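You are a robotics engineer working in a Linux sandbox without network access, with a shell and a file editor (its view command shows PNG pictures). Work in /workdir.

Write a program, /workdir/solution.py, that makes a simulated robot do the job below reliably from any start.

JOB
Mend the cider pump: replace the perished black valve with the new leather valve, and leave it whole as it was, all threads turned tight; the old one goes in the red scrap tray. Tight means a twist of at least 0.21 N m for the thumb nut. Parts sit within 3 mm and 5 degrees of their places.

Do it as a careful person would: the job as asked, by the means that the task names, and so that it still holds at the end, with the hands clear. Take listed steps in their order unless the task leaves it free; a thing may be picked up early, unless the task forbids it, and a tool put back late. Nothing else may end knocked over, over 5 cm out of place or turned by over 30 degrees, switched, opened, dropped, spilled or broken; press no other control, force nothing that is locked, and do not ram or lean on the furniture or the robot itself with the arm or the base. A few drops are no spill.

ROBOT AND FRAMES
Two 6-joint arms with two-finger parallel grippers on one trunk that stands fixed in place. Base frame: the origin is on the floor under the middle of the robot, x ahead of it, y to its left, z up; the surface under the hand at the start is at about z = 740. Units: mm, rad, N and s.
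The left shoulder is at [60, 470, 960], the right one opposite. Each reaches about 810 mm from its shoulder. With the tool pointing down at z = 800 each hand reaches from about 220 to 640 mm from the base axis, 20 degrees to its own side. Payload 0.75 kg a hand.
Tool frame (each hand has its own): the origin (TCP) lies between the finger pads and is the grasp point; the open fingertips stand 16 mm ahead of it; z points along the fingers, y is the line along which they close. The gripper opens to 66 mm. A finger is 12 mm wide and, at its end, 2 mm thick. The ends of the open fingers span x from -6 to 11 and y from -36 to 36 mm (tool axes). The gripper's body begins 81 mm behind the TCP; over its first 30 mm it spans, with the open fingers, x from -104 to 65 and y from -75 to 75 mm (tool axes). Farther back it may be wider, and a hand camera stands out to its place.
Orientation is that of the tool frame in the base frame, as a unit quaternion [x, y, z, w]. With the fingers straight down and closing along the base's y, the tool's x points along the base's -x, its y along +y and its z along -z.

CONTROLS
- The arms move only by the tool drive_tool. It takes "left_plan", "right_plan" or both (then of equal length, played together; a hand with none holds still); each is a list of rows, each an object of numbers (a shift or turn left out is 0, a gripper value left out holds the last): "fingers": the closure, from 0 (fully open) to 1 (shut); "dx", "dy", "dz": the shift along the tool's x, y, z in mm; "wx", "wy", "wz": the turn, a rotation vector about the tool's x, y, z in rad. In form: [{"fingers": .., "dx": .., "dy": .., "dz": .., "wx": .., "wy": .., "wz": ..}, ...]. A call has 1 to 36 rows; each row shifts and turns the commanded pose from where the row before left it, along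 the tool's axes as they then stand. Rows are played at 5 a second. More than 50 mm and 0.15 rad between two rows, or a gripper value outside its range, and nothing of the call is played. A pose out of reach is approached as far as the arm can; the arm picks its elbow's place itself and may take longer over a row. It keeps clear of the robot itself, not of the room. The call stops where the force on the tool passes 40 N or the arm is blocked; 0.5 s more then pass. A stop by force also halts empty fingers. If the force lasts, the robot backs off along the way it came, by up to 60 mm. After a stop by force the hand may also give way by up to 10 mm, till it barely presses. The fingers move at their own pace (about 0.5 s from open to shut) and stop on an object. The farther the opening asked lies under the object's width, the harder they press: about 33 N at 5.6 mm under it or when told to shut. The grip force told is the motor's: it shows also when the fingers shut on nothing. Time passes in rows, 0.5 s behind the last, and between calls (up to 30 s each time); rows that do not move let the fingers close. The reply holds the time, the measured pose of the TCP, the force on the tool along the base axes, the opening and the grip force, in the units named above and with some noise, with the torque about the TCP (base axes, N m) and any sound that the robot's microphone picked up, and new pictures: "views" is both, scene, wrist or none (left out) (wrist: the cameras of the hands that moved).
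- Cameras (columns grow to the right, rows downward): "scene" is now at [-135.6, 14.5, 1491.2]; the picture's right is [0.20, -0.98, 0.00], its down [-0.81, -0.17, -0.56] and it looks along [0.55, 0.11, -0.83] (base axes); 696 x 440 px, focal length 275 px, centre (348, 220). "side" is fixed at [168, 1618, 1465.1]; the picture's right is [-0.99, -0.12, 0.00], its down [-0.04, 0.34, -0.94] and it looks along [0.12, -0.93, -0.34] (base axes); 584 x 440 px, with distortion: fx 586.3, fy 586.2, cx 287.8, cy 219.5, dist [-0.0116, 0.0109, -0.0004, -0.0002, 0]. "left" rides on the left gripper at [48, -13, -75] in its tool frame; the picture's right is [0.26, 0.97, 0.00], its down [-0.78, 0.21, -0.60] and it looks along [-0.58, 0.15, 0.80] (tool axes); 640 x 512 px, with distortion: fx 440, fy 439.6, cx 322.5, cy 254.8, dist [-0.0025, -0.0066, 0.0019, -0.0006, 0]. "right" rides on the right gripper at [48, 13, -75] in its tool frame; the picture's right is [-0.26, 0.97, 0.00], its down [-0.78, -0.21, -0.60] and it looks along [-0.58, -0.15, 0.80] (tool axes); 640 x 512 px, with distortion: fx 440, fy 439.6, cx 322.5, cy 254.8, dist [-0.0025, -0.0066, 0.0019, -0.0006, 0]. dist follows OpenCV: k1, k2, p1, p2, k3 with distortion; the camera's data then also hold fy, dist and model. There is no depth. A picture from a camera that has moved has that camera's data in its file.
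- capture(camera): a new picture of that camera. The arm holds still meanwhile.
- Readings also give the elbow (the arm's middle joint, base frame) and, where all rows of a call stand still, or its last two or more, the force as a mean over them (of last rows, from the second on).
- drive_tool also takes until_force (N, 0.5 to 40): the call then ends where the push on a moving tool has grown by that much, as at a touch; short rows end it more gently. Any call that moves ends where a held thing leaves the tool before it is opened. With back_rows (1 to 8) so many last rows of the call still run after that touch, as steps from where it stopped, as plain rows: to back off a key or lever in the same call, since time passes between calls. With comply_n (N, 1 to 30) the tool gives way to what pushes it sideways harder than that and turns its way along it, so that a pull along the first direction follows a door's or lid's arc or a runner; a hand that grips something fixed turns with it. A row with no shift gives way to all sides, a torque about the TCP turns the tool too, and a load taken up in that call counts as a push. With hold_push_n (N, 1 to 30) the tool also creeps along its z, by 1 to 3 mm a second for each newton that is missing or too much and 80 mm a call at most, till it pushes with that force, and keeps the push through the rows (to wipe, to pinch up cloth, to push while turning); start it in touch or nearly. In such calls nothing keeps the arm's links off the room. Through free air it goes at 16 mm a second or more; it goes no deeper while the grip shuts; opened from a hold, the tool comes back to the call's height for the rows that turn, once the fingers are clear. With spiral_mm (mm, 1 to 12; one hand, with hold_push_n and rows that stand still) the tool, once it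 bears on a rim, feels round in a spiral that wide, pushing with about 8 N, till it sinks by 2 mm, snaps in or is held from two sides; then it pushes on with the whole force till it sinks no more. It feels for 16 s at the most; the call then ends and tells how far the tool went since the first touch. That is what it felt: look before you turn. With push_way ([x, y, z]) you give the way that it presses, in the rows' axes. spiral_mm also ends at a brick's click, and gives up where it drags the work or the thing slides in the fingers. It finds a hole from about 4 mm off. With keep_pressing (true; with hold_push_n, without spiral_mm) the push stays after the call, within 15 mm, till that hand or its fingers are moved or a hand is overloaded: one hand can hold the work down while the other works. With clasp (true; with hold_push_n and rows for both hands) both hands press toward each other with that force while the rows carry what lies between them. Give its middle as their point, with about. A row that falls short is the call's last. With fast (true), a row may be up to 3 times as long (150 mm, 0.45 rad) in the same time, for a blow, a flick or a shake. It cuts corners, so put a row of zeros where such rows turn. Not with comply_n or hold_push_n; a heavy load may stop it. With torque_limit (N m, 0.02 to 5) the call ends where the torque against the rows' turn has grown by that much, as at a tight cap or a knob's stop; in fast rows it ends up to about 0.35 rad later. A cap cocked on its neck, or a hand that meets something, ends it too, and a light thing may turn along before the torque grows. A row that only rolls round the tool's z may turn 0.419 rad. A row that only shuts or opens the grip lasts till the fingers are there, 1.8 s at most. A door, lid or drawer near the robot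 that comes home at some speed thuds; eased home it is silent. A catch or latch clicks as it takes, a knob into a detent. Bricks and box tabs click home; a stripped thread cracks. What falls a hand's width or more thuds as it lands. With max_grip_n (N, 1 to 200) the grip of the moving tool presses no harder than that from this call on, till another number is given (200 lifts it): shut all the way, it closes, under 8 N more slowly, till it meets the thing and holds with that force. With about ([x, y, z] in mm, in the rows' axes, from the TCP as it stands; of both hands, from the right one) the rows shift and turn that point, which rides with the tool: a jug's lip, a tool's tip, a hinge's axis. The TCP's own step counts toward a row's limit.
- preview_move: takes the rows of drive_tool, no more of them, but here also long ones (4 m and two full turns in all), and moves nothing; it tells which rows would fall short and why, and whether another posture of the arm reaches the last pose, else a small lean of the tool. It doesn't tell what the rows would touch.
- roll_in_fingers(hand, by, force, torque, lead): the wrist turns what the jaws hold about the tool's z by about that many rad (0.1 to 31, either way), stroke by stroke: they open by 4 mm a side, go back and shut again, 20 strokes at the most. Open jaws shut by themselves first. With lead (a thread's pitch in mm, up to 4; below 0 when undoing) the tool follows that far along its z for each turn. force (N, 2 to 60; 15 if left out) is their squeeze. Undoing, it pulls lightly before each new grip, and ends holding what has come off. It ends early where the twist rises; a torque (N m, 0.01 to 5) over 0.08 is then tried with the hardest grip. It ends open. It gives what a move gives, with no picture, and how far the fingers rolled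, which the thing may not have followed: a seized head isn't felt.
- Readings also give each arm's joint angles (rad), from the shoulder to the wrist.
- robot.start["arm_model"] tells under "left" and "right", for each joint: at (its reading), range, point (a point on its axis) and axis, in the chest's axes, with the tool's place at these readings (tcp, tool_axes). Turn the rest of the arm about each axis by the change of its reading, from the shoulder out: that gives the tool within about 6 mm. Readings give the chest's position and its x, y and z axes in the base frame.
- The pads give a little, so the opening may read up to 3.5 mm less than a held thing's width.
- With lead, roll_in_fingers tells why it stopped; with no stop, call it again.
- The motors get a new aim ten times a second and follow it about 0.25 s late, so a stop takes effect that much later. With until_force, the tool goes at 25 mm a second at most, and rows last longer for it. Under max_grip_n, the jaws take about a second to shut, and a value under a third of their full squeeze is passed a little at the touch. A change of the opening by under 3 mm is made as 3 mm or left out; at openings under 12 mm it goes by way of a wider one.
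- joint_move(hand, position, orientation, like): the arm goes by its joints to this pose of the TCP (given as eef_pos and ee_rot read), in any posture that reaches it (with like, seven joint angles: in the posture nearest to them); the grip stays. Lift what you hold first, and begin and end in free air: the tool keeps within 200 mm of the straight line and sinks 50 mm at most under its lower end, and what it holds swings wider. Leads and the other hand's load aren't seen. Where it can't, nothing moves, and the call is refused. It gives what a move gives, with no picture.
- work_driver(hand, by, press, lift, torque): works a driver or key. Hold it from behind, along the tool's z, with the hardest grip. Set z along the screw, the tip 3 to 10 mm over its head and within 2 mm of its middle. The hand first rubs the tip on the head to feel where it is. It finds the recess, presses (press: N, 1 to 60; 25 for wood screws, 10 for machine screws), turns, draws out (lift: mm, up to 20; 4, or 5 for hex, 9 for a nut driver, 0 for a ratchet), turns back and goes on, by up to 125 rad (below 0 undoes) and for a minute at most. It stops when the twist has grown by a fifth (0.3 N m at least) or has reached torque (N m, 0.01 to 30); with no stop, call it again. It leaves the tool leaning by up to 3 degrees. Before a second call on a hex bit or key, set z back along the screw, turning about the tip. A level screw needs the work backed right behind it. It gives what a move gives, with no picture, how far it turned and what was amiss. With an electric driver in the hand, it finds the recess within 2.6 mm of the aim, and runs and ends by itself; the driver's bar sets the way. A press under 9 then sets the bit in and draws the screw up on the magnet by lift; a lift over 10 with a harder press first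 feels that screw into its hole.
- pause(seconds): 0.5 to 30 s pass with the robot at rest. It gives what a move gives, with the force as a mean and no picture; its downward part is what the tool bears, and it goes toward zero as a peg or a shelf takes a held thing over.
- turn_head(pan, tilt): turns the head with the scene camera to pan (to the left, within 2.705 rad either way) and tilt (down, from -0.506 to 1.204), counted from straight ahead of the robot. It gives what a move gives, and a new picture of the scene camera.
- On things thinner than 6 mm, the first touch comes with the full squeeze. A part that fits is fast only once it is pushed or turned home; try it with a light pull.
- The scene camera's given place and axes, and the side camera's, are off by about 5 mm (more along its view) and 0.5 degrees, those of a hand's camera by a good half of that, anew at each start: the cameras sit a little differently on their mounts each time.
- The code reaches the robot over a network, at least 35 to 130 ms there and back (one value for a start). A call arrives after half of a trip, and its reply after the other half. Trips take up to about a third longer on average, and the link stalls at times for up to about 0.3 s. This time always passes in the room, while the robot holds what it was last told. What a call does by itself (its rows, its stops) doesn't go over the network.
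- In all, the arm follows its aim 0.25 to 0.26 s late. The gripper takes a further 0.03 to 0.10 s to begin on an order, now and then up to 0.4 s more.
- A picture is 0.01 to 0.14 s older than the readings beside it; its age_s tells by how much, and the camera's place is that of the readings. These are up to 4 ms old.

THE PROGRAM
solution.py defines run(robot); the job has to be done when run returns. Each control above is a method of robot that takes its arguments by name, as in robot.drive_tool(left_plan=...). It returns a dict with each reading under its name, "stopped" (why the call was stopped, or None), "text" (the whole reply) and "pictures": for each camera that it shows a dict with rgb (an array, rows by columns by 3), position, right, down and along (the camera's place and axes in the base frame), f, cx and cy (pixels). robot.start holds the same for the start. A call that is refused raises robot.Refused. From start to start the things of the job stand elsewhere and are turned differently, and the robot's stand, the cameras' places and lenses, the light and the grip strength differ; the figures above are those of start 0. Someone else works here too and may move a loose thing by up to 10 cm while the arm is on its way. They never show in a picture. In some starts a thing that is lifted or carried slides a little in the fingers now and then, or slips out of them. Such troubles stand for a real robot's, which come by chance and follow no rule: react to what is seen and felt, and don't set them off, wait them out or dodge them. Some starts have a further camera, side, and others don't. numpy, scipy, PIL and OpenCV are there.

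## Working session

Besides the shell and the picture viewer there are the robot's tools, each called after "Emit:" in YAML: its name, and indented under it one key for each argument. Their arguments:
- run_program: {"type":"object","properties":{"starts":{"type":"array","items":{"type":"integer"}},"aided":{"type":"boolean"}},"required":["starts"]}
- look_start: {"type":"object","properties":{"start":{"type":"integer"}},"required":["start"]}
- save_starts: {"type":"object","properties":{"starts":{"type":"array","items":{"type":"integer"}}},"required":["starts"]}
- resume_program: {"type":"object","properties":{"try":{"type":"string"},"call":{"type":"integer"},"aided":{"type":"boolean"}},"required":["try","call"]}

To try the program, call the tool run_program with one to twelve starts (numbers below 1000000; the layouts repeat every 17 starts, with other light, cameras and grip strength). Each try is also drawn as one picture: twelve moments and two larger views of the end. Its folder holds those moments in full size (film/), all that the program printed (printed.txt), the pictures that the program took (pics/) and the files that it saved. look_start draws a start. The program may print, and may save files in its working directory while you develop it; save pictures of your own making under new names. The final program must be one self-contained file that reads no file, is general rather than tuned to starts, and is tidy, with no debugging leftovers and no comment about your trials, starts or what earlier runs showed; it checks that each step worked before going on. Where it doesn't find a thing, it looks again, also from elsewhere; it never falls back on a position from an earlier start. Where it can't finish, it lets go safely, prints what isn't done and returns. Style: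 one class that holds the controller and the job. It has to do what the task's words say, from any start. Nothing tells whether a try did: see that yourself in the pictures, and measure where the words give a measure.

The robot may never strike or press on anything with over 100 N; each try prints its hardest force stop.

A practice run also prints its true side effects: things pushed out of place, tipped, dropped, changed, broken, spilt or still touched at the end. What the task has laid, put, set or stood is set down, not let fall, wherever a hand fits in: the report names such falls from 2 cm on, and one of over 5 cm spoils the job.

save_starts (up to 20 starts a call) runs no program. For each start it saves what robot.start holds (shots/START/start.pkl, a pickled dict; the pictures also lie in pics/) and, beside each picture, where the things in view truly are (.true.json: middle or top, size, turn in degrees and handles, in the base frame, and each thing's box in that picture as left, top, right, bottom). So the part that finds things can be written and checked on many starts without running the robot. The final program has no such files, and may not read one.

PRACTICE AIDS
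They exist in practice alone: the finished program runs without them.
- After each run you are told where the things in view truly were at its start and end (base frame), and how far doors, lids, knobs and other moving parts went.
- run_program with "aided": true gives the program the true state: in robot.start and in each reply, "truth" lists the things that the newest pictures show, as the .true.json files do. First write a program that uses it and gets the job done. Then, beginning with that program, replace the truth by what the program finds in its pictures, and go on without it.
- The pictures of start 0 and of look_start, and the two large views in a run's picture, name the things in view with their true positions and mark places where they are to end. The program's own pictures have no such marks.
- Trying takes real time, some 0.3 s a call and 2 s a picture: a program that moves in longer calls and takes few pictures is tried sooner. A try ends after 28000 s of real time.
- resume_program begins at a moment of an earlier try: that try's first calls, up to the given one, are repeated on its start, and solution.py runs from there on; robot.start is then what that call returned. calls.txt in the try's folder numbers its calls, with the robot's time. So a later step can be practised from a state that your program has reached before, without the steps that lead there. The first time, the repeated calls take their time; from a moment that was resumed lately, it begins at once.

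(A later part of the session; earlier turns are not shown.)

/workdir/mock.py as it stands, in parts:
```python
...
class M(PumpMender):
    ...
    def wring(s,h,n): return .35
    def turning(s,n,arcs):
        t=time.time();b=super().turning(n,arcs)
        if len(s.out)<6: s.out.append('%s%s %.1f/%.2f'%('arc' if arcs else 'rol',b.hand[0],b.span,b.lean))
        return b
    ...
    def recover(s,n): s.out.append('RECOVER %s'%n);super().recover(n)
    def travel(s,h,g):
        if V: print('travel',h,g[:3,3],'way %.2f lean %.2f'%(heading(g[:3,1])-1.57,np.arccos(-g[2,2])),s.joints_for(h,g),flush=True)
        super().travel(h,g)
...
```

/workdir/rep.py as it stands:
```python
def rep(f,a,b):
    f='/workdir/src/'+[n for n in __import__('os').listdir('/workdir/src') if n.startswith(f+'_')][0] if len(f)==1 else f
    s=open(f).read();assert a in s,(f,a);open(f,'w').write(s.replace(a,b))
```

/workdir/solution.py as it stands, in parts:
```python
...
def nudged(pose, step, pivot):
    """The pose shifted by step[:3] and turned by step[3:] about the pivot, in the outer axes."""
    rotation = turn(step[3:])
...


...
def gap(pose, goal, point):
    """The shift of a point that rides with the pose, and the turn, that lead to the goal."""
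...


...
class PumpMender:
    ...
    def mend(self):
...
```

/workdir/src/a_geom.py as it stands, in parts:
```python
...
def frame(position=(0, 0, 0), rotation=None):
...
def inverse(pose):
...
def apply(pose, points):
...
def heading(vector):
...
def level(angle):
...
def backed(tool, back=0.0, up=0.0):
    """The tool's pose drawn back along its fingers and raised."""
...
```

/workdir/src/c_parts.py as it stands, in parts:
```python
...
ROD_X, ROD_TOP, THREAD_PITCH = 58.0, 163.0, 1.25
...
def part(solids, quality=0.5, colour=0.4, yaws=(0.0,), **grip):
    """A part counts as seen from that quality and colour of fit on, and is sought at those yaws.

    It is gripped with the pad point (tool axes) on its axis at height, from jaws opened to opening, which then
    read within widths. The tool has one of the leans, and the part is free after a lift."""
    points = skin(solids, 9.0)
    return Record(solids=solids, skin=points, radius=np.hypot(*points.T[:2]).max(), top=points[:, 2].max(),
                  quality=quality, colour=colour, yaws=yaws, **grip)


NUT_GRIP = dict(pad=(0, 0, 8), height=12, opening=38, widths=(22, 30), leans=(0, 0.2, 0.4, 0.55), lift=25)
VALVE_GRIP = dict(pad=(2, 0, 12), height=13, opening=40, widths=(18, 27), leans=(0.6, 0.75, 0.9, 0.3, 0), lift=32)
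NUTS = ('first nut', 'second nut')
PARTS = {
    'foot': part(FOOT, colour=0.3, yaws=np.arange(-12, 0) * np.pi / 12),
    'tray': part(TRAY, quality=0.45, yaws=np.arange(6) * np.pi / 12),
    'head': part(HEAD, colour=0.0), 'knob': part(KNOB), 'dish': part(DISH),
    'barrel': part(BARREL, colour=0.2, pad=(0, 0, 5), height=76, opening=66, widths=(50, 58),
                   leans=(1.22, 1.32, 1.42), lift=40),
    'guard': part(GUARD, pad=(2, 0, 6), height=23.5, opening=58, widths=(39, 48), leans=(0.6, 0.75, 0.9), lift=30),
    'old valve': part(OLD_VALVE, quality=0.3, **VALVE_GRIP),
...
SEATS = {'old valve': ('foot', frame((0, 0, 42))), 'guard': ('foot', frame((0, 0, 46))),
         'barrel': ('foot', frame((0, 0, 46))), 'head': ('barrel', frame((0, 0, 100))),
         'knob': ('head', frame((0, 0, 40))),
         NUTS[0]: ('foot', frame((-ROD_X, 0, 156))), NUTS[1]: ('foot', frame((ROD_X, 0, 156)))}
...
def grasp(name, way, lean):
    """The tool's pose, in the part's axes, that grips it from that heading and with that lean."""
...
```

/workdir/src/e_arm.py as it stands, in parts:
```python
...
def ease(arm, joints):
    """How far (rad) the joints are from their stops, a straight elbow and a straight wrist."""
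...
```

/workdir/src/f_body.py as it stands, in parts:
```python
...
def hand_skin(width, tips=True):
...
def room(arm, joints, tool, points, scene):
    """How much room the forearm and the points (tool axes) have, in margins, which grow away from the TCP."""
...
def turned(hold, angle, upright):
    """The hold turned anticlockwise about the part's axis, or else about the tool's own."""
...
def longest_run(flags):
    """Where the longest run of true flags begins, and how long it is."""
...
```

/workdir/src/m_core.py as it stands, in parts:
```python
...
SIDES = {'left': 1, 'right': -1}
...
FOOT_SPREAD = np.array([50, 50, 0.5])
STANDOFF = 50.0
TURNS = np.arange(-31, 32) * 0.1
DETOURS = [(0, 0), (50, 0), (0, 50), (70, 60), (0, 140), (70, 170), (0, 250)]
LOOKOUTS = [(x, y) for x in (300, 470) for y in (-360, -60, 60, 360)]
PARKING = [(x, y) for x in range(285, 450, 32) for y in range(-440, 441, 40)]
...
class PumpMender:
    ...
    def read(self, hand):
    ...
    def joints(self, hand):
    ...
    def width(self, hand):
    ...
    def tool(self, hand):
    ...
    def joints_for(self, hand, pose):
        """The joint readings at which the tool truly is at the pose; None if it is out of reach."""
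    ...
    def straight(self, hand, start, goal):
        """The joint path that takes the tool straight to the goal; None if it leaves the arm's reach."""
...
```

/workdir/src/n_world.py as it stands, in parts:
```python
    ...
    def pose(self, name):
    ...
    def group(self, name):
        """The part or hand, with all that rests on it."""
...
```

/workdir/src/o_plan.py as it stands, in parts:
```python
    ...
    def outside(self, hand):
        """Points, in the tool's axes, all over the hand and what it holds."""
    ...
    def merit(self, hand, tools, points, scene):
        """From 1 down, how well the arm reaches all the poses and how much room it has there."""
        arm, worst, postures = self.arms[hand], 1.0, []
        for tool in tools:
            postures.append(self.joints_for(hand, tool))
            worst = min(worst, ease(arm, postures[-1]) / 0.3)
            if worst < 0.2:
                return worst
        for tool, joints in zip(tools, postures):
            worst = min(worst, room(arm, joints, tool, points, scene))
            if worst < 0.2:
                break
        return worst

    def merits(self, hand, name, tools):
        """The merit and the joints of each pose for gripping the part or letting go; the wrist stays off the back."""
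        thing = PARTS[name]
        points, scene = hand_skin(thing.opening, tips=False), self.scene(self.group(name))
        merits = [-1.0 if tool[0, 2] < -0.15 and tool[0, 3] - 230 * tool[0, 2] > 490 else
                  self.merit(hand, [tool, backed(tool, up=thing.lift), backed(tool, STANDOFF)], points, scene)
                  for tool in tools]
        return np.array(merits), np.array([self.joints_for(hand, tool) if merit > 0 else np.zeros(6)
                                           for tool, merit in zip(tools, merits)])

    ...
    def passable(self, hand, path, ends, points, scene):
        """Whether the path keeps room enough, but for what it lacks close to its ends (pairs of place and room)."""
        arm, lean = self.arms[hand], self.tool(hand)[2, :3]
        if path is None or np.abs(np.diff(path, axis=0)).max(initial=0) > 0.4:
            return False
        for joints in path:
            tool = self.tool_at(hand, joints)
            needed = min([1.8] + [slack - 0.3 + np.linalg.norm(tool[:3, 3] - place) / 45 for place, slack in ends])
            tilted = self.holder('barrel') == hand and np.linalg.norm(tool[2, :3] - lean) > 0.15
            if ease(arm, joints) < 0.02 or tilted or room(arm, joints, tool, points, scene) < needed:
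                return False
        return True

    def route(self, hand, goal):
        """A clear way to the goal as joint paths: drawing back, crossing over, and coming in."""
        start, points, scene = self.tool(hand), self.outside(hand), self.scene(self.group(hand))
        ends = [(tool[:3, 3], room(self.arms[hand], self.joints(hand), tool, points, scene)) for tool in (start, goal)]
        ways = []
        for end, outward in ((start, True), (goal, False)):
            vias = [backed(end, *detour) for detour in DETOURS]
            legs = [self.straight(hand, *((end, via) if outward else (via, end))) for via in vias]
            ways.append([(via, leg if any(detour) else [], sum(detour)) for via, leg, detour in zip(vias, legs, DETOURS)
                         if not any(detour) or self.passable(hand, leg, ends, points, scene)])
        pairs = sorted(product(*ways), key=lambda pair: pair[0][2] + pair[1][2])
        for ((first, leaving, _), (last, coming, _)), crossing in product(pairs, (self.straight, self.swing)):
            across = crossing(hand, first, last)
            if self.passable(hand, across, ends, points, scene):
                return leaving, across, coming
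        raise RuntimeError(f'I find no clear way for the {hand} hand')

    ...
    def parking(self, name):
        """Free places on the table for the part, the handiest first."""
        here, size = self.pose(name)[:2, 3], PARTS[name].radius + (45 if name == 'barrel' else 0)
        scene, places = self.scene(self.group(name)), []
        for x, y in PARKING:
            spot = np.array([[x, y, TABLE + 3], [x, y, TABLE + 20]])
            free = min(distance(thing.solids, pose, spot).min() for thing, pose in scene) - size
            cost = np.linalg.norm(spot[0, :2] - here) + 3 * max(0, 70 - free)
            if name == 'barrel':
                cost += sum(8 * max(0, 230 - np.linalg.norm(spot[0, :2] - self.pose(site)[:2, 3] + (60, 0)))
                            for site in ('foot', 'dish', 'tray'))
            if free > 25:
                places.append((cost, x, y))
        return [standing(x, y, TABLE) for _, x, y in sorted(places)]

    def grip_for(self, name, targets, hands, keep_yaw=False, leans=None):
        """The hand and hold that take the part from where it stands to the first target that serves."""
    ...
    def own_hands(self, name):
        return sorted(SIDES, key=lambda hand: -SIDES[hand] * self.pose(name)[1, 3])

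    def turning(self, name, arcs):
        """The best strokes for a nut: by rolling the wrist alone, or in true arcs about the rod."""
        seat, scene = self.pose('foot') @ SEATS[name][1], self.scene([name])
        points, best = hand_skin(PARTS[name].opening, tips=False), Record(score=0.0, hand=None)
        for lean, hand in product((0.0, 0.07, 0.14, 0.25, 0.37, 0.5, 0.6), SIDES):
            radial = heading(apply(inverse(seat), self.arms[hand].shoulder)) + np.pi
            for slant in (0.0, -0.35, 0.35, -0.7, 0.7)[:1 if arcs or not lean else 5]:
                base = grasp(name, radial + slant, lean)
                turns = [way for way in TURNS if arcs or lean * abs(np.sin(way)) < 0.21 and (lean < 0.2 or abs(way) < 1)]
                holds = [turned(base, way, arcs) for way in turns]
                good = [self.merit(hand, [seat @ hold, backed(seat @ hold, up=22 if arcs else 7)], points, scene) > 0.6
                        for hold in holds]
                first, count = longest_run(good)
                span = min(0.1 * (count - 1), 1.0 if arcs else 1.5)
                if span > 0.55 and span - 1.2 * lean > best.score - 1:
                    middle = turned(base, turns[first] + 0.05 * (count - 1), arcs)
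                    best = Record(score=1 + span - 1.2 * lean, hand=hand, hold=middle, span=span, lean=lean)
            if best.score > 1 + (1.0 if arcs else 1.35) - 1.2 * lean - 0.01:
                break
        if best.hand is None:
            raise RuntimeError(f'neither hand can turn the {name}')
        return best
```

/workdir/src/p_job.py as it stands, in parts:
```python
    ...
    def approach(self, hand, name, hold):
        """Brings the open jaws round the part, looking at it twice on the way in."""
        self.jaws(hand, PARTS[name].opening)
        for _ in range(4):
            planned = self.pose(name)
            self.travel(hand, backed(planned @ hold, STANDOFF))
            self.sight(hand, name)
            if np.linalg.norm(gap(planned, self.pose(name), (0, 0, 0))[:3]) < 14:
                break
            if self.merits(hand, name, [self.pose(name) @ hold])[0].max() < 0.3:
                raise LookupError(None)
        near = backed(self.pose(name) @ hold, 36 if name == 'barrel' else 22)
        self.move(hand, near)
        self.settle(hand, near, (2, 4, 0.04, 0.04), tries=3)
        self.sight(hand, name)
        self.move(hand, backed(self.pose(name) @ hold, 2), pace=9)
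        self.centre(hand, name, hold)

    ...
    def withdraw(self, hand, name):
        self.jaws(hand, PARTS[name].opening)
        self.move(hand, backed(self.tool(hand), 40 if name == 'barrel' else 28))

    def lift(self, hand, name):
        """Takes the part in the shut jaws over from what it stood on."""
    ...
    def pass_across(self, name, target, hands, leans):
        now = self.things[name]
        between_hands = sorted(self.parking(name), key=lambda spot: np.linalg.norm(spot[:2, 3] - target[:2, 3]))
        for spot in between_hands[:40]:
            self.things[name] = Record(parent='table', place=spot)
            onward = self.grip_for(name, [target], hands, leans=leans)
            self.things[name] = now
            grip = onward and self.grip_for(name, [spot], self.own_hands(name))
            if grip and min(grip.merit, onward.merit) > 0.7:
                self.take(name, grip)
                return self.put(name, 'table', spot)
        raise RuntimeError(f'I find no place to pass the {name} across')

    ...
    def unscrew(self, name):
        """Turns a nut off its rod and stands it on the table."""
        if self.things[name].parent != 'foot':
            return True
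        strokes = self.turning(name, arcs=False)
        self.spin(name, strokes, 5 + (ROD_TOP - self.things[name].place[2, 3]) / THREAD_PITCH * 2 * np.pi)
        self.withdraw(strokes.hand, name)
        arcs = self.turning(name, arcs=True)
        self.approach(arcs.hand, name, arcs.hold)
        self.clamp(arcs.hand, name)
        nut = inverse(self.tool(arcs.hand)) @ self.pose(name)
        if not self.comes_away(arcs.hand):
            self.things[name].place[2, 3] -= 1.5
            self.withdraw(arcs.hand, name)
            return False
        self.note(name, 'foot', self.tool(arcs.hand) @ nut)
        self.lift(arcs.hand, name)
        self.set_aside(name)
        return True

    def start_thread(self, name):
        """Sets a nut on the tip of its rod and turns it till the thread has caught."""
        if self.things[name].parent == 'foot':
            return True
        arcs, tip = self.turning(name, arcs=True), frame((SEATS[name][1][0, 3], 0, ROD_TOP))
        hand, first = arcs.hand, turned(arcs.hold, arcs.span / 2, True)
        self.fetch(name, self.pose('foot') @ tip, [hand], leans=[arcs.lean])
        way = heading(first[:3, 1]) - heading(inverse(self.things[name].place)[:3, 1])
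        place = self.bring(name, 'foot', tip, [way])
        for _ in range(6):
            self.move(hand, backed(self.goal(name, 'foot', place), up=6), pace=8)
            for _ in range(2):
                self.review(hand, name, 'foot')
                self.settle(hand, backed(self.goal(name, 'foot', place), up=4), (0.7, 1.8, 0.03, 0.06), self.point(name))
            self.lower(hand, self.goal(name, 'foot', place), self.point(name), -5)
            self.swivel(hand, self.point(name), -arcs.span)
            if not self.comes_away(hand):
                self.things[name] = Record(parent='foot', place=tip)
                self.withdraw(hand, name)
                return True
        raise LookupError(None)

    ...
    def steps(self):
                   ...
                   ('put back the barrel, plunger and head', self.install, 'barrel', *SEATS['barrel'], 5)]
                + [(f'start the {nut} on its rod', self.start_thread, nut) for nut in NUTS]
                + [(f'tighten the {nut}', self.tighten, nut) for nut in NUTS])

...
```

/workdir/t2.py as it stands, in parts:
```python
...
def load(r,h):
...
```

```bash
cd /workdir && python3 - <<'E'
from rep import rep
rep('m',"STANDOFF = 50.0\n","")
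rep('m',"DETOURS = [(0, 0), (50, 0), (0, 50), (70, 60), (0, 140), (70, 170), (0, 250)]","DETOURS = [(0, 0, 0), (50, 0, 0), (0, 50, 0), (0, 15, 60), (70, 60, 0), (0, 75, 70), (0, 140, 0), (0, 130, 130),\n           (70, 170, 0), (0, 250, 40)]  # back along the fingers, up, and toward the shoulder")
rep('c',"leans=(0, 0.2, 0.4, 0.55), lift=25)","leans=(0, 0.2, 0.4, 0.55), lift=20,\n                standoff=32)")
rep('c',"leans=(0.6, 0.75, 0.9, 0.3, 0), lift=32)","leans=(0.6, 0.75, 0.9, 0.3, 0), lift=32,\n                  standoff=50)")
rep('c',"lift=40)","lift=40, standoff=55)")
rep('c',"leans=(0.6, 0.75, 0.9), lift=30)","leans=(0.6, 0.75, 0.9), lift=30,\n                  standoff=50)")
rep('c',"and the part is free after a lift.","comes in from the standoff, and frees the part by a lift.")
rep('o',"backed(tool, STANDOFF)], points, scene)","backed(tool, thing.standoff)], points, scene)")
rep('p',"backed(planned @ hold, STANDOFF)","backed(planned @ hold, PARTS[name].standoff)")
rep('p',"near = backed(self.pose(name) @ hold, 36 if name == 'barrel' else 22)","near = backed(self.pose(name) @ hold, 0.6 * PARTS[name].standoff)")
rep('p',"backed(self.tool(hand), 40 if name == 'barrel' else 28)","backed(self.tool(hand), 0.75 * PARTS[name].standoff)")
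rep('o',"            vias = [backed(end, *detour) for detour in DETOURS]\n","            inward = level(heading(self.arms[hand].shoulder - end[:3, 3]))\n            vias = [frame(inward * toward) @ backed(end, back, up) for back, up, toward in DETOURS]\n")
rep('o',"                            for site in ('foot', 'dish', 'tray'))\n","                            for site in ('foot', 'dish', 'tray')) + 5 * max(0, 240 - abs(y))\n")
s=open('src/o_plan.py').read();a=s.index("    def turning(")
s=s[:a]+'''    def turning(self, name, hands, arcs):
        """The best strokes for a nut, by rolling the wrist alone or in true arcs about the rod; None if none."""
        seat, scene = self.pose('foot') @ SEATS[name][1], self.scene([name])
        points, best = hand_skin(PARTS[name].opening, tips=False), None
        longest = 1.0 if arcs else 1.5
        for lean, hand in product((0.0, 0.07, 0.14, 0.25, 0.37, 0.5, 0.6), hands):
            bonus = -2 * lean - 0.3 * hands.index(hand)
            radial = heading(-apply(inverse(seat), self.arms[hand].shoulder))
            for slant in (0.0,) if arcs or not lean else (0.0, -0.35, 0.35, -0.7, 0.7):
                if best and best.score > longest + bonus - 0.01:
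                    break
                base = grasp(name, radial + slant, lean)
                turns = [way for way in TURNS if arcs or lean < 0.2 or abs(way) < np.arcsin(0.2 / lean)]
                tools = [seat @ turned(base, way, arcs) for way in turns]
                first, count = longest_run([
                    ease(self.arms[hand], self.joints_for(hand, backed(tool, PARTS[name].standoff, 7))) > 0.05
                    and self.merit(hand, [tool, backed(tool, up=7)], points, scene) > 0.6 for tool in tools])
                span = min(0.1 * (count - 1), longest)
                if span > 0.55 and (not best or span + bonus > best.score):
                    best = Record(score=span + bonus, hand=hand, span=span, lean=lean,
                                  hold=turned(base, turns[first] + 0.05 * (count - 1), arcs))
        return best

    def strokes_for(self, name, arcs):
        strokes = self.turning(name, self.own_hands(name), arcs)
        if strokes is None:
            raise RuntimeError(f'neither hand can turn the {name}')
        return strokes
'''
open('src/o_plan.py','w').write(s)
rep('o',"""        return sorted(SIDES, key=lambda hand: -SIDES[hand] * self.pose(name)[1, 3])""","""        \"\"\"Both hands, the one on the part's side first.\"\"\"
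        aside = self.pose(name)[1, 3] - (self.pose('foot')[1, 3] if name in NUTS else 0)
        return sorted(SIDES, key=lambda hand: -SIDES[hand] * aside)""")
rep('p',"self.turning(name, arcs=False)","self.strokes_for(name, arcs=False)")
rep('p',"        arcs = self.turning(name, arcs=True)\n","        arcs = self.strokes_for(name, arcs=True)\n")
rep('p',"""        arcs, tip = self.turning(name, arcs=True), frame((SEATS[name][1][0, 3], 0, ROD_TOP))
""","""        tip = frame((SEATS[name][1][0, 3], 0, ROD_TOP))
        plans = filter(None, (self.turning(name, [hand], arcs=True) for hand in SIDES))
        direct = [arcs for arcs in plans if self.grip_for(name, [self.pose('foot') @ tip], [arcs.hand], leans=[arcs.lean])]
        arcs = max(direct, key=lambda plan: plan.score) if direct else self.strokes_for(name, arcs=True)
""")
rep('p',"self.start_thread, nut) for nut in NUTS]","self.start_thread, nut) for nut in NUTS[::-1]]")
rep('mock.py','''    def turning(s,n,arcs):
        t=time.time();b=super().turning(n,arcs)
        if len(s.out)<6:''','''    def strokes_for(s,n,arcs):
        t=time.time();b=super().strokes_for(n,arcs)
        if len(s.out)<6:''')
E
export OMP_NUM_THREADS=1; (timeout 570 python3 mock.py 0 1 3 4 5 6 7 8 > v/a.txt 2>&1 &  timeout 570 python3 mock.py 16 12 14 15 13 9  > v/b.txt 2>&1; wait); cat v/a.txt v/b.txt
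```

```text
0 [391.  52.] -109 OK sim 840 cpu 59 views 91 roll 1.4/0.07 arcl 1.0/0.00 >(413,240) rolr 1.3/0.00 arcr 1.0/0.00 >(285,-120) bar:l1.2 m0.9 >(285,280) gua:l0.8 m1.0 >(285,160) old:r0.8 m0.9 new:l0.6 m1.0 gua:l0.8 m1.0 bar:l1.2 m0.9
1 [463.  55.] -62 OK sim 892 cpu 49 views 89 roll 1.4/0.07 arcl 1.0/0.00 >(317,200) rolr 1.0/0.37 arcr 1.0/0.50 >(349,-80) bar:r1.2 m1.0 >(381,-440) gua:l0.8 m0.9 >(285,40) old:r0.6 m1.0 new:l0.6 m1.0 gua:l0.8 m0.9 bar:r1.2 m1.0
3 [403. -72.] -61 FAIL seat the new valve: RuntimeError('I find no clear way for the right hand') sim 472 cpu 45 views 51 roll 1.4/0.07 arcl 1.0/0.07 >(349,120) rolr 1.4/0.07 arcr 1.0/0.00 >(285,-200) bar:l1.2 m0.7 >(317,440) gua:r0.9 m0.9 >(285,-120) old:r0.6 m1.0 new:l0.6 m1.0 >(285,80) new:r0.6 m1.0
4 [394.  75.] -79 FAIL take off the second nut: RuntimeError('I find no clear way for the left hand') sim 331 cpu 20 views 29 roll 1.3/0.00 arcl 1.0/0.00 >(317,280) rolr 1.5/0.14 arcl 1.0/0.00
5 [375.  69.] -59 FAIL start the first nut on its rod: RuntimeError('I find no clear way for the left hand') sim 581 cpu 53 views 72 roll 1.3/0.00 arcl 1.0/0.00 >(285,240) rolr 1.5/0.14 arcl 1.0/0.00 >(445,200) bar:r1.2 m1.0 >(445,-440) gua:l0.8 m0.9 >(285,-120) old:r0.6 m1.0 new:l0.6 m1.0 gua:l0.8 m0.9 bar:r1.2 m1.0
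6 [405.  74.] -64 OK sim 810 cpu 60 views 87 roll 1.4/0.07 arcl 1.0/0.00 >(285,240) rolr 1.5/0.25 arcl 0.8/0.07 >(285,-40) bar:r1.2 m0.9 >(285,-280) gua:r0.8 m1.0 >(445,-120) old:r0.6 m1.0 new:l0.6 m1.0 gua:r0.8 m1.0 bar:r1.2 m0.9
7 [376.  72.] -129 FAIL start the second nut on its rod: RuntimeError('I find no place to pass the second nut across') sim 550 cpu 90 views 67 roll 1.3/0.00 arcl 1.0/0.00 >(445,280) rolr 1.3/0.00 arcr 1.0/0.00 >(285,-120) bar:l1.2 m1.0 >(317,280) gua:l0.9 m0.9 >(381,320) old:r0.8 m0.7 new:l0.6 m0.9 gua:l0.9 m0.9 bar:l1.2 m1.0
8 [413.  61.] -77 OK sim 815 cpu 53 views 87 roll 1.3/0.00 arcl 1.0/0.00 >(317,240) rolr 1.5/0.14 arcr 1.0/0.25 >(445,-120) bar:r1.2 m0.9 >(285,-280) gua:l0.8 m0.9 >(285,-120) old:r0.6 m1.0 new:l0.6 m1.0 gua:l0.8 m0.9 bar:r1.2 m0.9
16 [309.  69.] -130 OK sim 858 cpu 59 views 93 roll 1.5/0.14 arcl 1.0/0.00 >(445,200) rolr 1.4/0.07 arcr 1.0/0.00 >(381,-80) bar:r1.2 m0.7 >(381,-440) gua:r0.8 m0.9 >(445,0) old:r0.6 m1.0 new:l0.6 m1.0 gua:r0.8 m0.9 bar:r1.2 m0.7
12 [378.  32.] -63 OK sim 846 cpu 56 views 87 roll 1.4/0.07 arcl 1.0/0.00 >(285,160) rolr 1.4/0.07 arcr 1.0/0.00 >(445,-160) bar:l1.2 m1.0 >(445,440) gua:r0.8 m1.0 >(285,-160) old:r0.6 m1.0 new:l0.6 m1.0 gua:r0.8 m0.9 bar:l1.2 m1.0
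14 [407.  73.] -70 OK sim 828 cpu 62 views 87 roll 1.4/0.07 arcl 1.0/0.00 >(317,240) rolr 1.5/0.25 arcl 0.8/0.07 >(285,-40) bar:r1.2 m0.9 >(285,-280) gua:r0.8 m1.0 >(445,-120) old:r0.6 m1.0 new:l0.6 m1.0 gua:r0.8 m1.0 bar:r1.2 m0.9
15 [422. 108.] -119 FAIL lay the old valve in the scrap tray: RuntimeError('I find no place to pass the old valve across') sim 416 cpu 150 views 45 roll 1.4/0.07 arcl 1.0/0.00 >(317,240) roll 1.3/0.00 arcl 1.0/0.00 >(285,160) bar:l1.2 m0.9 >(317,360) gua:l0.9 m1.0 >(349,-80)
13 [419. -34.] -44 OK sim 811 cpu 58 views 85 roll 1.4/0.07 arcl 1.0/0.00 >(285,120) rolr 1.5/0.14 arcr 1.0/0.00 >(317,-160) bar:r1.2 m1.0 >(317,-280) gua:r0.9 m0.6 >(381,-200) old:r0.9 m0.9 new:l0.9 m0.9 gua:r0.9 m0.6 bar:r1.2 m1.0
9 [377. 117.] -83 OK sim 841 cpu 63 views 91 roll 1.4/0.07 arcl 1.0/0.00 >(381,320) rolr 1.5/0.25 arcl 1.0/0.00 >(285,280) bar:r1.2 m0.9 >(285,-280) gua:l0.8 m1.0 >(349,-80) old:r0.8 m0.9 new:l0.6 m1.0 gua:l0.8 m1.0 bar:r1.2 m0.9
```

```bash
cd /workdir && python3 - <<'E'
from rep import rep
rep('o',"            worst = min(worst, ease(arm, postures[-1]) / 0.3)","            worst = min(worst, ease(arm, postures[-1]) / (0.3 if tool is tools[0] else 0.12))")
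rep('o',"            cost = np.linalg.norm(spot[0, :2] - here) + 3 * max(0, 70 - free)\n","            cost = np.linalg.norm(spot[0, :2] - here) + 3 * max(0, 70 - free) + 2 * max(0, 180 - abs(y))\n")
rep('p','''        between_hands = sorted(self.parking(name), key=lambda spot: np.linalg.norm(spot[:2, 3] - target[:2, 3]))
        for spot in between_hands[:40]:
''','''        ends = [self.arms[hand].shoulder for hand in SIDES] if len(hands) > 1 else [self.arms[hands[0]].shoulder]
        for spot in sorted(self.parking(name), key=lambda spot: np.linalg.norm(spot[:3, 3] - ends, axis=1).max())[:30]:
''')
rep('p',"min(grip.merit, onward.merit) > 0.7","min(grip.merit, onward.merit) > 0.55")
rep('mock.py',"    def travel(s,h,g):","""    def route(s,h,g):
        try: return super().route(h,g)
        except RuntimeError:
            pts,sc=s.outside(h),s.scene(s.group(h))
            print('NOWAY',h,[(T[:3,3],s.joints_for(h,T),round(room(s.arms[h],s.joints(h),T,pts,sc),1)) for T in (s.tool(h),g)],s.group(h));raise
    def travel(s,h,g):""")
E
export OMP_NUM_THREADS=1; (timeout 570 python3 mock.py 3 4 15 > v/a.txt 2>&1 &  timeout 570 python3 mock.py 5 7  > v/b.txt 2>&1; wait); cat v/a.txt v/b.txt
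```

```text
NOWAY right [(array([ 300.29, -379.77, 1059.87]), array([ 0.36, -0.34,  1.92,  0.  ,  1.56,  0.36]), 3.0), (array([295.29,  48.46, 805.3 ]), array([ 0.99,  0.74,  1.44,  0.75,  0.71, -1.42]), np.float64(1.4))] ['right']
3 [403. -72.] -61 FAIL seat the new valve: RuntimeError('I find no clear way for the right hand') sim 474 cpu 43 views 51 roll 1.4/0.07 arcl 1.0/0.07 >(317,160) rolr 1.4/0.07 arcr 1.0/0.00 >(285,-200) bar:l1.2 m0.7 >(317,440) gua:r0.9 m0.9 >(317,-280) old:r0.6 m1.0 new:l0.6 m1.0 >(285,80) new:r0.6 m1.0
NOWAY left [(array([404.81,  17.94, 943.03]), array([ 0.92,  0.9 ,  0.53,  0.  ,  1.71, -0.45]), 3.0), (array([381.1 , 239.99, 780.  ]), array([0.62, 0.48, 1.92, 0.  , 0.75, 0.43]), np.float64(2.3))] ['left', 'second nut']
4 [394.  75.] -79 FAIL take off the second nut: RuntimeError('I find no clear way for the left hand') sim 331 cpu 18 views 29 roll 1.3/0.00 arcl 1.0/0.00 >(317,280) rolr 1.5/0.14 arcl 1.0/0.00
15 [422. 108.] -119 OK sim 876 cpu 69 views 96 roll 1.4/0.07 arcl 1.0/0.00 >(317,240) roll 1.3/0.00 arcl 1.0/0.00 >(285,160) bar:l1.2 m0.9 >(317,360) gua:l0.9 m1.0 >(381,280) old:l0.6 m1.0 >(285,-40) old:r0.6 m1.0 new:l0.6 m1.0 gua:l0.9 m1.0 bar:l1.2 m0.9
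5 [375.  69.] -59 OK sim 844 cpu 58 views 90 roll 1.3/0.00 arcl 1.0/0.00 >(285,240) rolr 1.5/0.14 arcl 1.0/0.00 >(445,200) bar:r1.2 m1.0 >(445,-440) gua:r0.8 m1.0 >(285,-160) old:r0.6 m1.0 new:l0.6 m1.0 gua:r0.8 m0.9 bar:r1.2 m1.0
7 [376.  72.] -129 OK sim 871 cpu 69 views 91 roll 1.3/0.00 arcl 1.0/0.00 >(445,280) rolr 1.3/0.00 arcr 1.0/0.00 >(349,-200) bar:l1.2 m1.0 >(317,280) gua:l0.9 m0.9 >(381,320) old:r0.8 m0.7 new:l0.6 m0.9 gua:l0.9 m0.9 bar:l1.2 m1.0
```

```bash
cd /workdir && python3 - <<'E'
from rep import rep
s=open('src/m_core.py').read();a=s.index("DETOURS =");b=s.index("LOOKOUTS =")
s=s[:a]+'''# A detour goes back along the fingers, up, toward the shoulder and aside, and leans the tool outward.
SHORT_DETOURS = [(back, up, inward, 0, 0) for back, up, inward in (
    (0, 0, 0), (50, 0, 0), (0, 50, 0), (0, 15, 60), (70, 60, 0), (0, 75, 70), (0, 140, 0), (0, 130, 130), (0, 230, 40))]
WIDE_DETOURS = SHORT_DETOURS + list(product((0,), (25, 90, 170), (0, 80), (-110, 0, 110), (0, 0.4)))
'''+s[b:]
open('src/m_core.py','w').write(s)
s=open('src/o_plan.py').read();a=s.index("        ways = []\n");b=s.index("    def travel")
s=s[:a]+'''        for detours in (SHORT_DETOURS, WIDE_DETOURS):
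            ways = [[(start, [], 0)], [(goal, [], 0)]]
            for (found, end), (back, up, inward, aside, lean) in product(zip(ways, (start, goal)), detours[1:]):
                way = heading(self.arms[hand].shoulder - end[:3, 3])
                via, sideways = backed(end, back, up), level(way + np.pi / 2)
                via = nudged(via, np.r_[level(way) * inward + sideways * aside, sideways * lean], via[:3, 3])
                leg = self.straight(hand, start, via) if end is start else self.straight(hand, via, goal)
                if self.passable(hand, leg, ends, points, scene):
                    found.append((via, leg, back + up + inward + abs(aside) + 200 * lean))
            pairs = sorted(product(*ways), key=lambda pair: pair[0][2] + pair[1][2])
            for ((first, leaving, _), (last, coming, _)), crossing in product(pairs, (self.straight, self.swing)):
                across = crossing(hand, first, last)
                if self.passable(hand, across, ends, points, scene):
                    return leaving, across, coming
        raise RuntimeError(f'I find no clear way for the {hand} hand')

'''+s[b:]
s=s.replace("        for joints in path:\n            tool = self.tool_at","        for joints in path[2::4] + path[::4] + path[1::2]:\n            tool = self.tool_at")
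open('src/o_plan.py','w').write(s)
E
cat > dev.py <<'E'

import pickle,time,traceback
np.set_printoptions(suppress=True,linewidth=200,precision=1)
exec(open('/workdir/devcfg.py').read()) if False else None
TRUE={'foot':'cider pump foot','barrel':'copper barrel','head':'pump head','guard':'valve guard','old valve':'perished black valve','new valve':'new leather valve','tray':'red scrap tray'}
class Counted:
    def __init__(s,r,n=0): s.r=r;s.n=n;s.start=r.start;s.Refused=r.Refused;s.truth=None
    def __getattr__(s,k):
        def call(**a):
            out=getattr(s.r,k)(**a);s.n+=1
            if k=='capture': s.truth=out.get('truth')
            for l in out['text'].split('\n'):
                if 'sound' in l.lower() or 'hear' in l.lower(): print('  #%d SOUND'%s.n,l[:150])
            if out.get('stopped'): print('  #%d STOP'%s.n,out['stopped'][:130])
            return out
        return call
class Dev(PumpMender):
    STATE=('motors','belief','doubt','mounts','things','arms')
    def __init__(s,robot):
        s.log=[];s.marks={};s.first=0
        if RESUME:
            L=pickle.load(open('/workdir/runs/%s/log.pkl'%RESUME[0],'rb'));n,st=L['marks'][RESUME[1]]
            s.robot=Counted(robot,n);s.now=st.pop('now');s.__dict__.update(pickle.loads(st['p']));s.first=RESUME[1];s.slots=st['slots'];s.marks={k:v for k,v in L['marks'].items() if k<RESUME[1]}
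        else: super().__init__(Counted(robot))
    def p(s,*a): print('  #%d t%.0f'%(s.robot.n,s.now['time']),*a)
    def view(s,h):
        v=super().view(h);v.i=len(s.log)
        s.log.append(dict(h=h,tag='#%d'%s.robot.n,jpg=cv2.imencode('.jpg',v.rgb,[1,95])[1],pose=v.pose,focal=v.focal,centre=v.centre,mount=s.mounts[h],width=s.width(h),tool=s.tool(h),truth=s.robot.truth,world={n:s.pose(n) for n in s.things},fits=[]))
        return v
    def match(s,view,name,guesses,spread,reach,alone=False):
        global fit
        old=fit;got=[]
        def spy(*a): got.append(old(*a));return got[-1]
        fit=spy
        try: r=super().match(view,name,guesses,spread,reach,alone)
        finally: fit=old
        if got:
            b=r or max(got,key=lambda f:f.quality+f.colour/2)
            s.log[view.i]['fits'].append((name,alone,b.pose,view.pose,r is not None,b.quality,b.colour,b.count))
            s.p('v%d %s %s q%.2f c%.2f n%d'%(view.i,name,'ok' if r else 'BAD',b.quality,b.colour,b.count),'d',b.pose[:3,3]-guesses[0][:3,3] if len(guesses)==1 else b.pose[:3,3],'tilt %.1f'%np.degrees(np.arccos(min(1,b.pose[2,2]))),s.err(name,b.pose) if name!='foot' else '')
        return r
    def err(s,name,pose):
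        T=[o for o in s.robot.truth or [] if 'centre' in o and o['name']==TRUE.get(name,'thumb nut')]
        if not T: return ''
        o=min(T,key=lambda o:np.linalg.norm(pose[:2,3]-o['centre'][:2]));c=apply(pose,(0,-17.5*(name=='head'),o['size'][2]/2-(name=='head')))
        F=[o for o in s.robot.truth if 'centre' in o and o['name']==TRUE['foot']]
        off=np.r_[s.pose('foot')[:2,3]-F[0]['centre'][:2],0] if F else 0
        return 'err %s true %s yaw %.0f tilt %.0f'%(c-o['centre']-off,o['centre'],o['yaw'],o['tilt'])
    def lower(s,h,goal,point,deepest=-8.):
        r=super().lower(h,goal,point,deepest);s.p('lower %.1f aside'%r,gap(s.tool(h),goal,point)[:2],'F',s.now[h+'_contact_force']);return r
    def settle(s,h,goal,within,point=(0,0,0),tries=8):
        n=s.robot.n;super().settle(h,goal,within,point,tries);g=gap(s.tool(h),goal,point);s.p('settle x%d'%(s.robot.n-n),g[:3],np.degrees(g[3:]))
    def clamp(s,h,n):
        try: super().clamp(h,n)
        finally: s.p('clamp',h,n,s.width(h),s.now[h+'_gripper_force'])
    def comes_away(s,h):
        z=s.tool(h)[2,3];r=super().comes_away(h);s.p('pull',r,'%.1f'%(s.tool(h)[2,3]-z),s.width(h));return r
    def wring(s,h,n): r=super().wring(h,n);s.p('wring %.2f'%r,s.width(h));return r
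    def recover(s,n): s.p('RECOVER',n);super().recover(n)
    def turning(s,n,hands,arcs):
        b=super().turning(n,hands,arcs)
        if b: s.p('turning',arcs,b.hand,'span %.1f lean %.2f'%(b.span,b.lean))
        return b
    def take(s,n,g): s.p('take',n,g.hand,'lean %.2f merit %.2f to'%(np.arccos(-g.hold[2,2]),g.merit),g.target[:3,3]);super().take(n,g)
    def follow(s,h,g):
        t=s.now['time'];super().follow(h,g);s.p('went',h,g[:3,3],'off',s.tool(h)[:3,3]-g[:3,3],'%.0fs'%(s.now['time']-t))
    def steps(s): return super().steps()[s.first:LAST]
    def persist(s,step,*a):
        k=s.first;s.first+=1;s.p('=== STEP',k,a[0])
        s.marks[k]=(s.robot.n,dict(p=pickle.dumps({n:getattr(s,n) for n in s.STATE}),slots=s.slots,now={n:v for n,v in s.now.items() if n!='pictures'}))
        super().persist(step,*a)
def run(robot):
    import sys,os,io,contextlib
    d=Dev(robot);buf=io.StringIO()
    try:
        with contextlib.redirect_stdout(buf):
            try: d.mend()
            except Exception: print(traceback.format_exc())
    finally:
        t=buf.getvalue();open('dev.txt','w').write(t);pickle.dump(dict(log=d.log,marks=d.marks),open('log.pkl','wb'))
        print('t%.0f'%d.now['time'],' | '.join([l.strip()[:110] for l in t.split('\n') if any(k in l for k in ('RECOVER','Stopped','SOUND','Error','could not'))][:8]),'| steps done:',t.count('Done:'))
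E
sed -i '/devcfg/d' dev.py
cat > mk.sh <<'E'
#!/bin/sh
# mk.sh: final program; mk.sh dev [LAST [RUN STEP]]: with the logging subclass, stopping before step LAST, resuming at STEP of RUN
cd /workdir
if [ "$1" = dev ]; then
 cat src/[a-y]_*.py dev.py > solution.py
 echo "LAST=${2:-None}" >> solution.py
 if [ -n "$3" ]; then echo "RESUME=('$3',$4)" >> solution.py; grep "STEP $4 " runs/$3/dev.txt; else echo "RESUME=None" >> solution.py; fi
else cat src/[a-z]_*.py > solution.py; fi
python3 -m py_compile solution.py
E
export OMP_NUM_THREADS=1; (timeout 570 python3 mock.py 3 > v/a.txt 2>&1 &  timeout 570 python3 mock.py 4  > v/b.txt 2>&1; wait); cat v/a.txt v/b.txt; sh mk.sh dev 8
```

```text
3 [403. -72.] -61 FAIL put back the barrel, plunger and head: RuntimeError('I find no place to pass the barrel across') sim 537 cpu 76 views 63 roll 1.4/0.07 arcl 1.0/0.07 >(317,160) rolr 1.4/0.07 arcr 1.0/0.00 >(285,-200) bar:l1.2 m0.7 >(317,440) gua:r0.9 m0.9 >(317,-280) old:r0.6 m1.0 new:l0.6 m1.0 >(285,80) new:r0.6 m1.0 gua:r0.9 m0.9
4 [394.  75.] -79 OK sim 823 cpu 58 views 87 roll 1.3/0.00 arcl 1.0/0.00 >(317,280) rolr 1.5/0.14 arcl 1.0/0.00 >(381,240) bar:r1.2 m1.0 >(285,-240) gua:r0.8 m0.9 >(381,-160) old:r0.6 m1.0 new:l0.6 m1.0 gua:r0.8 m0.9 bar:r1.2 m1.0
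```

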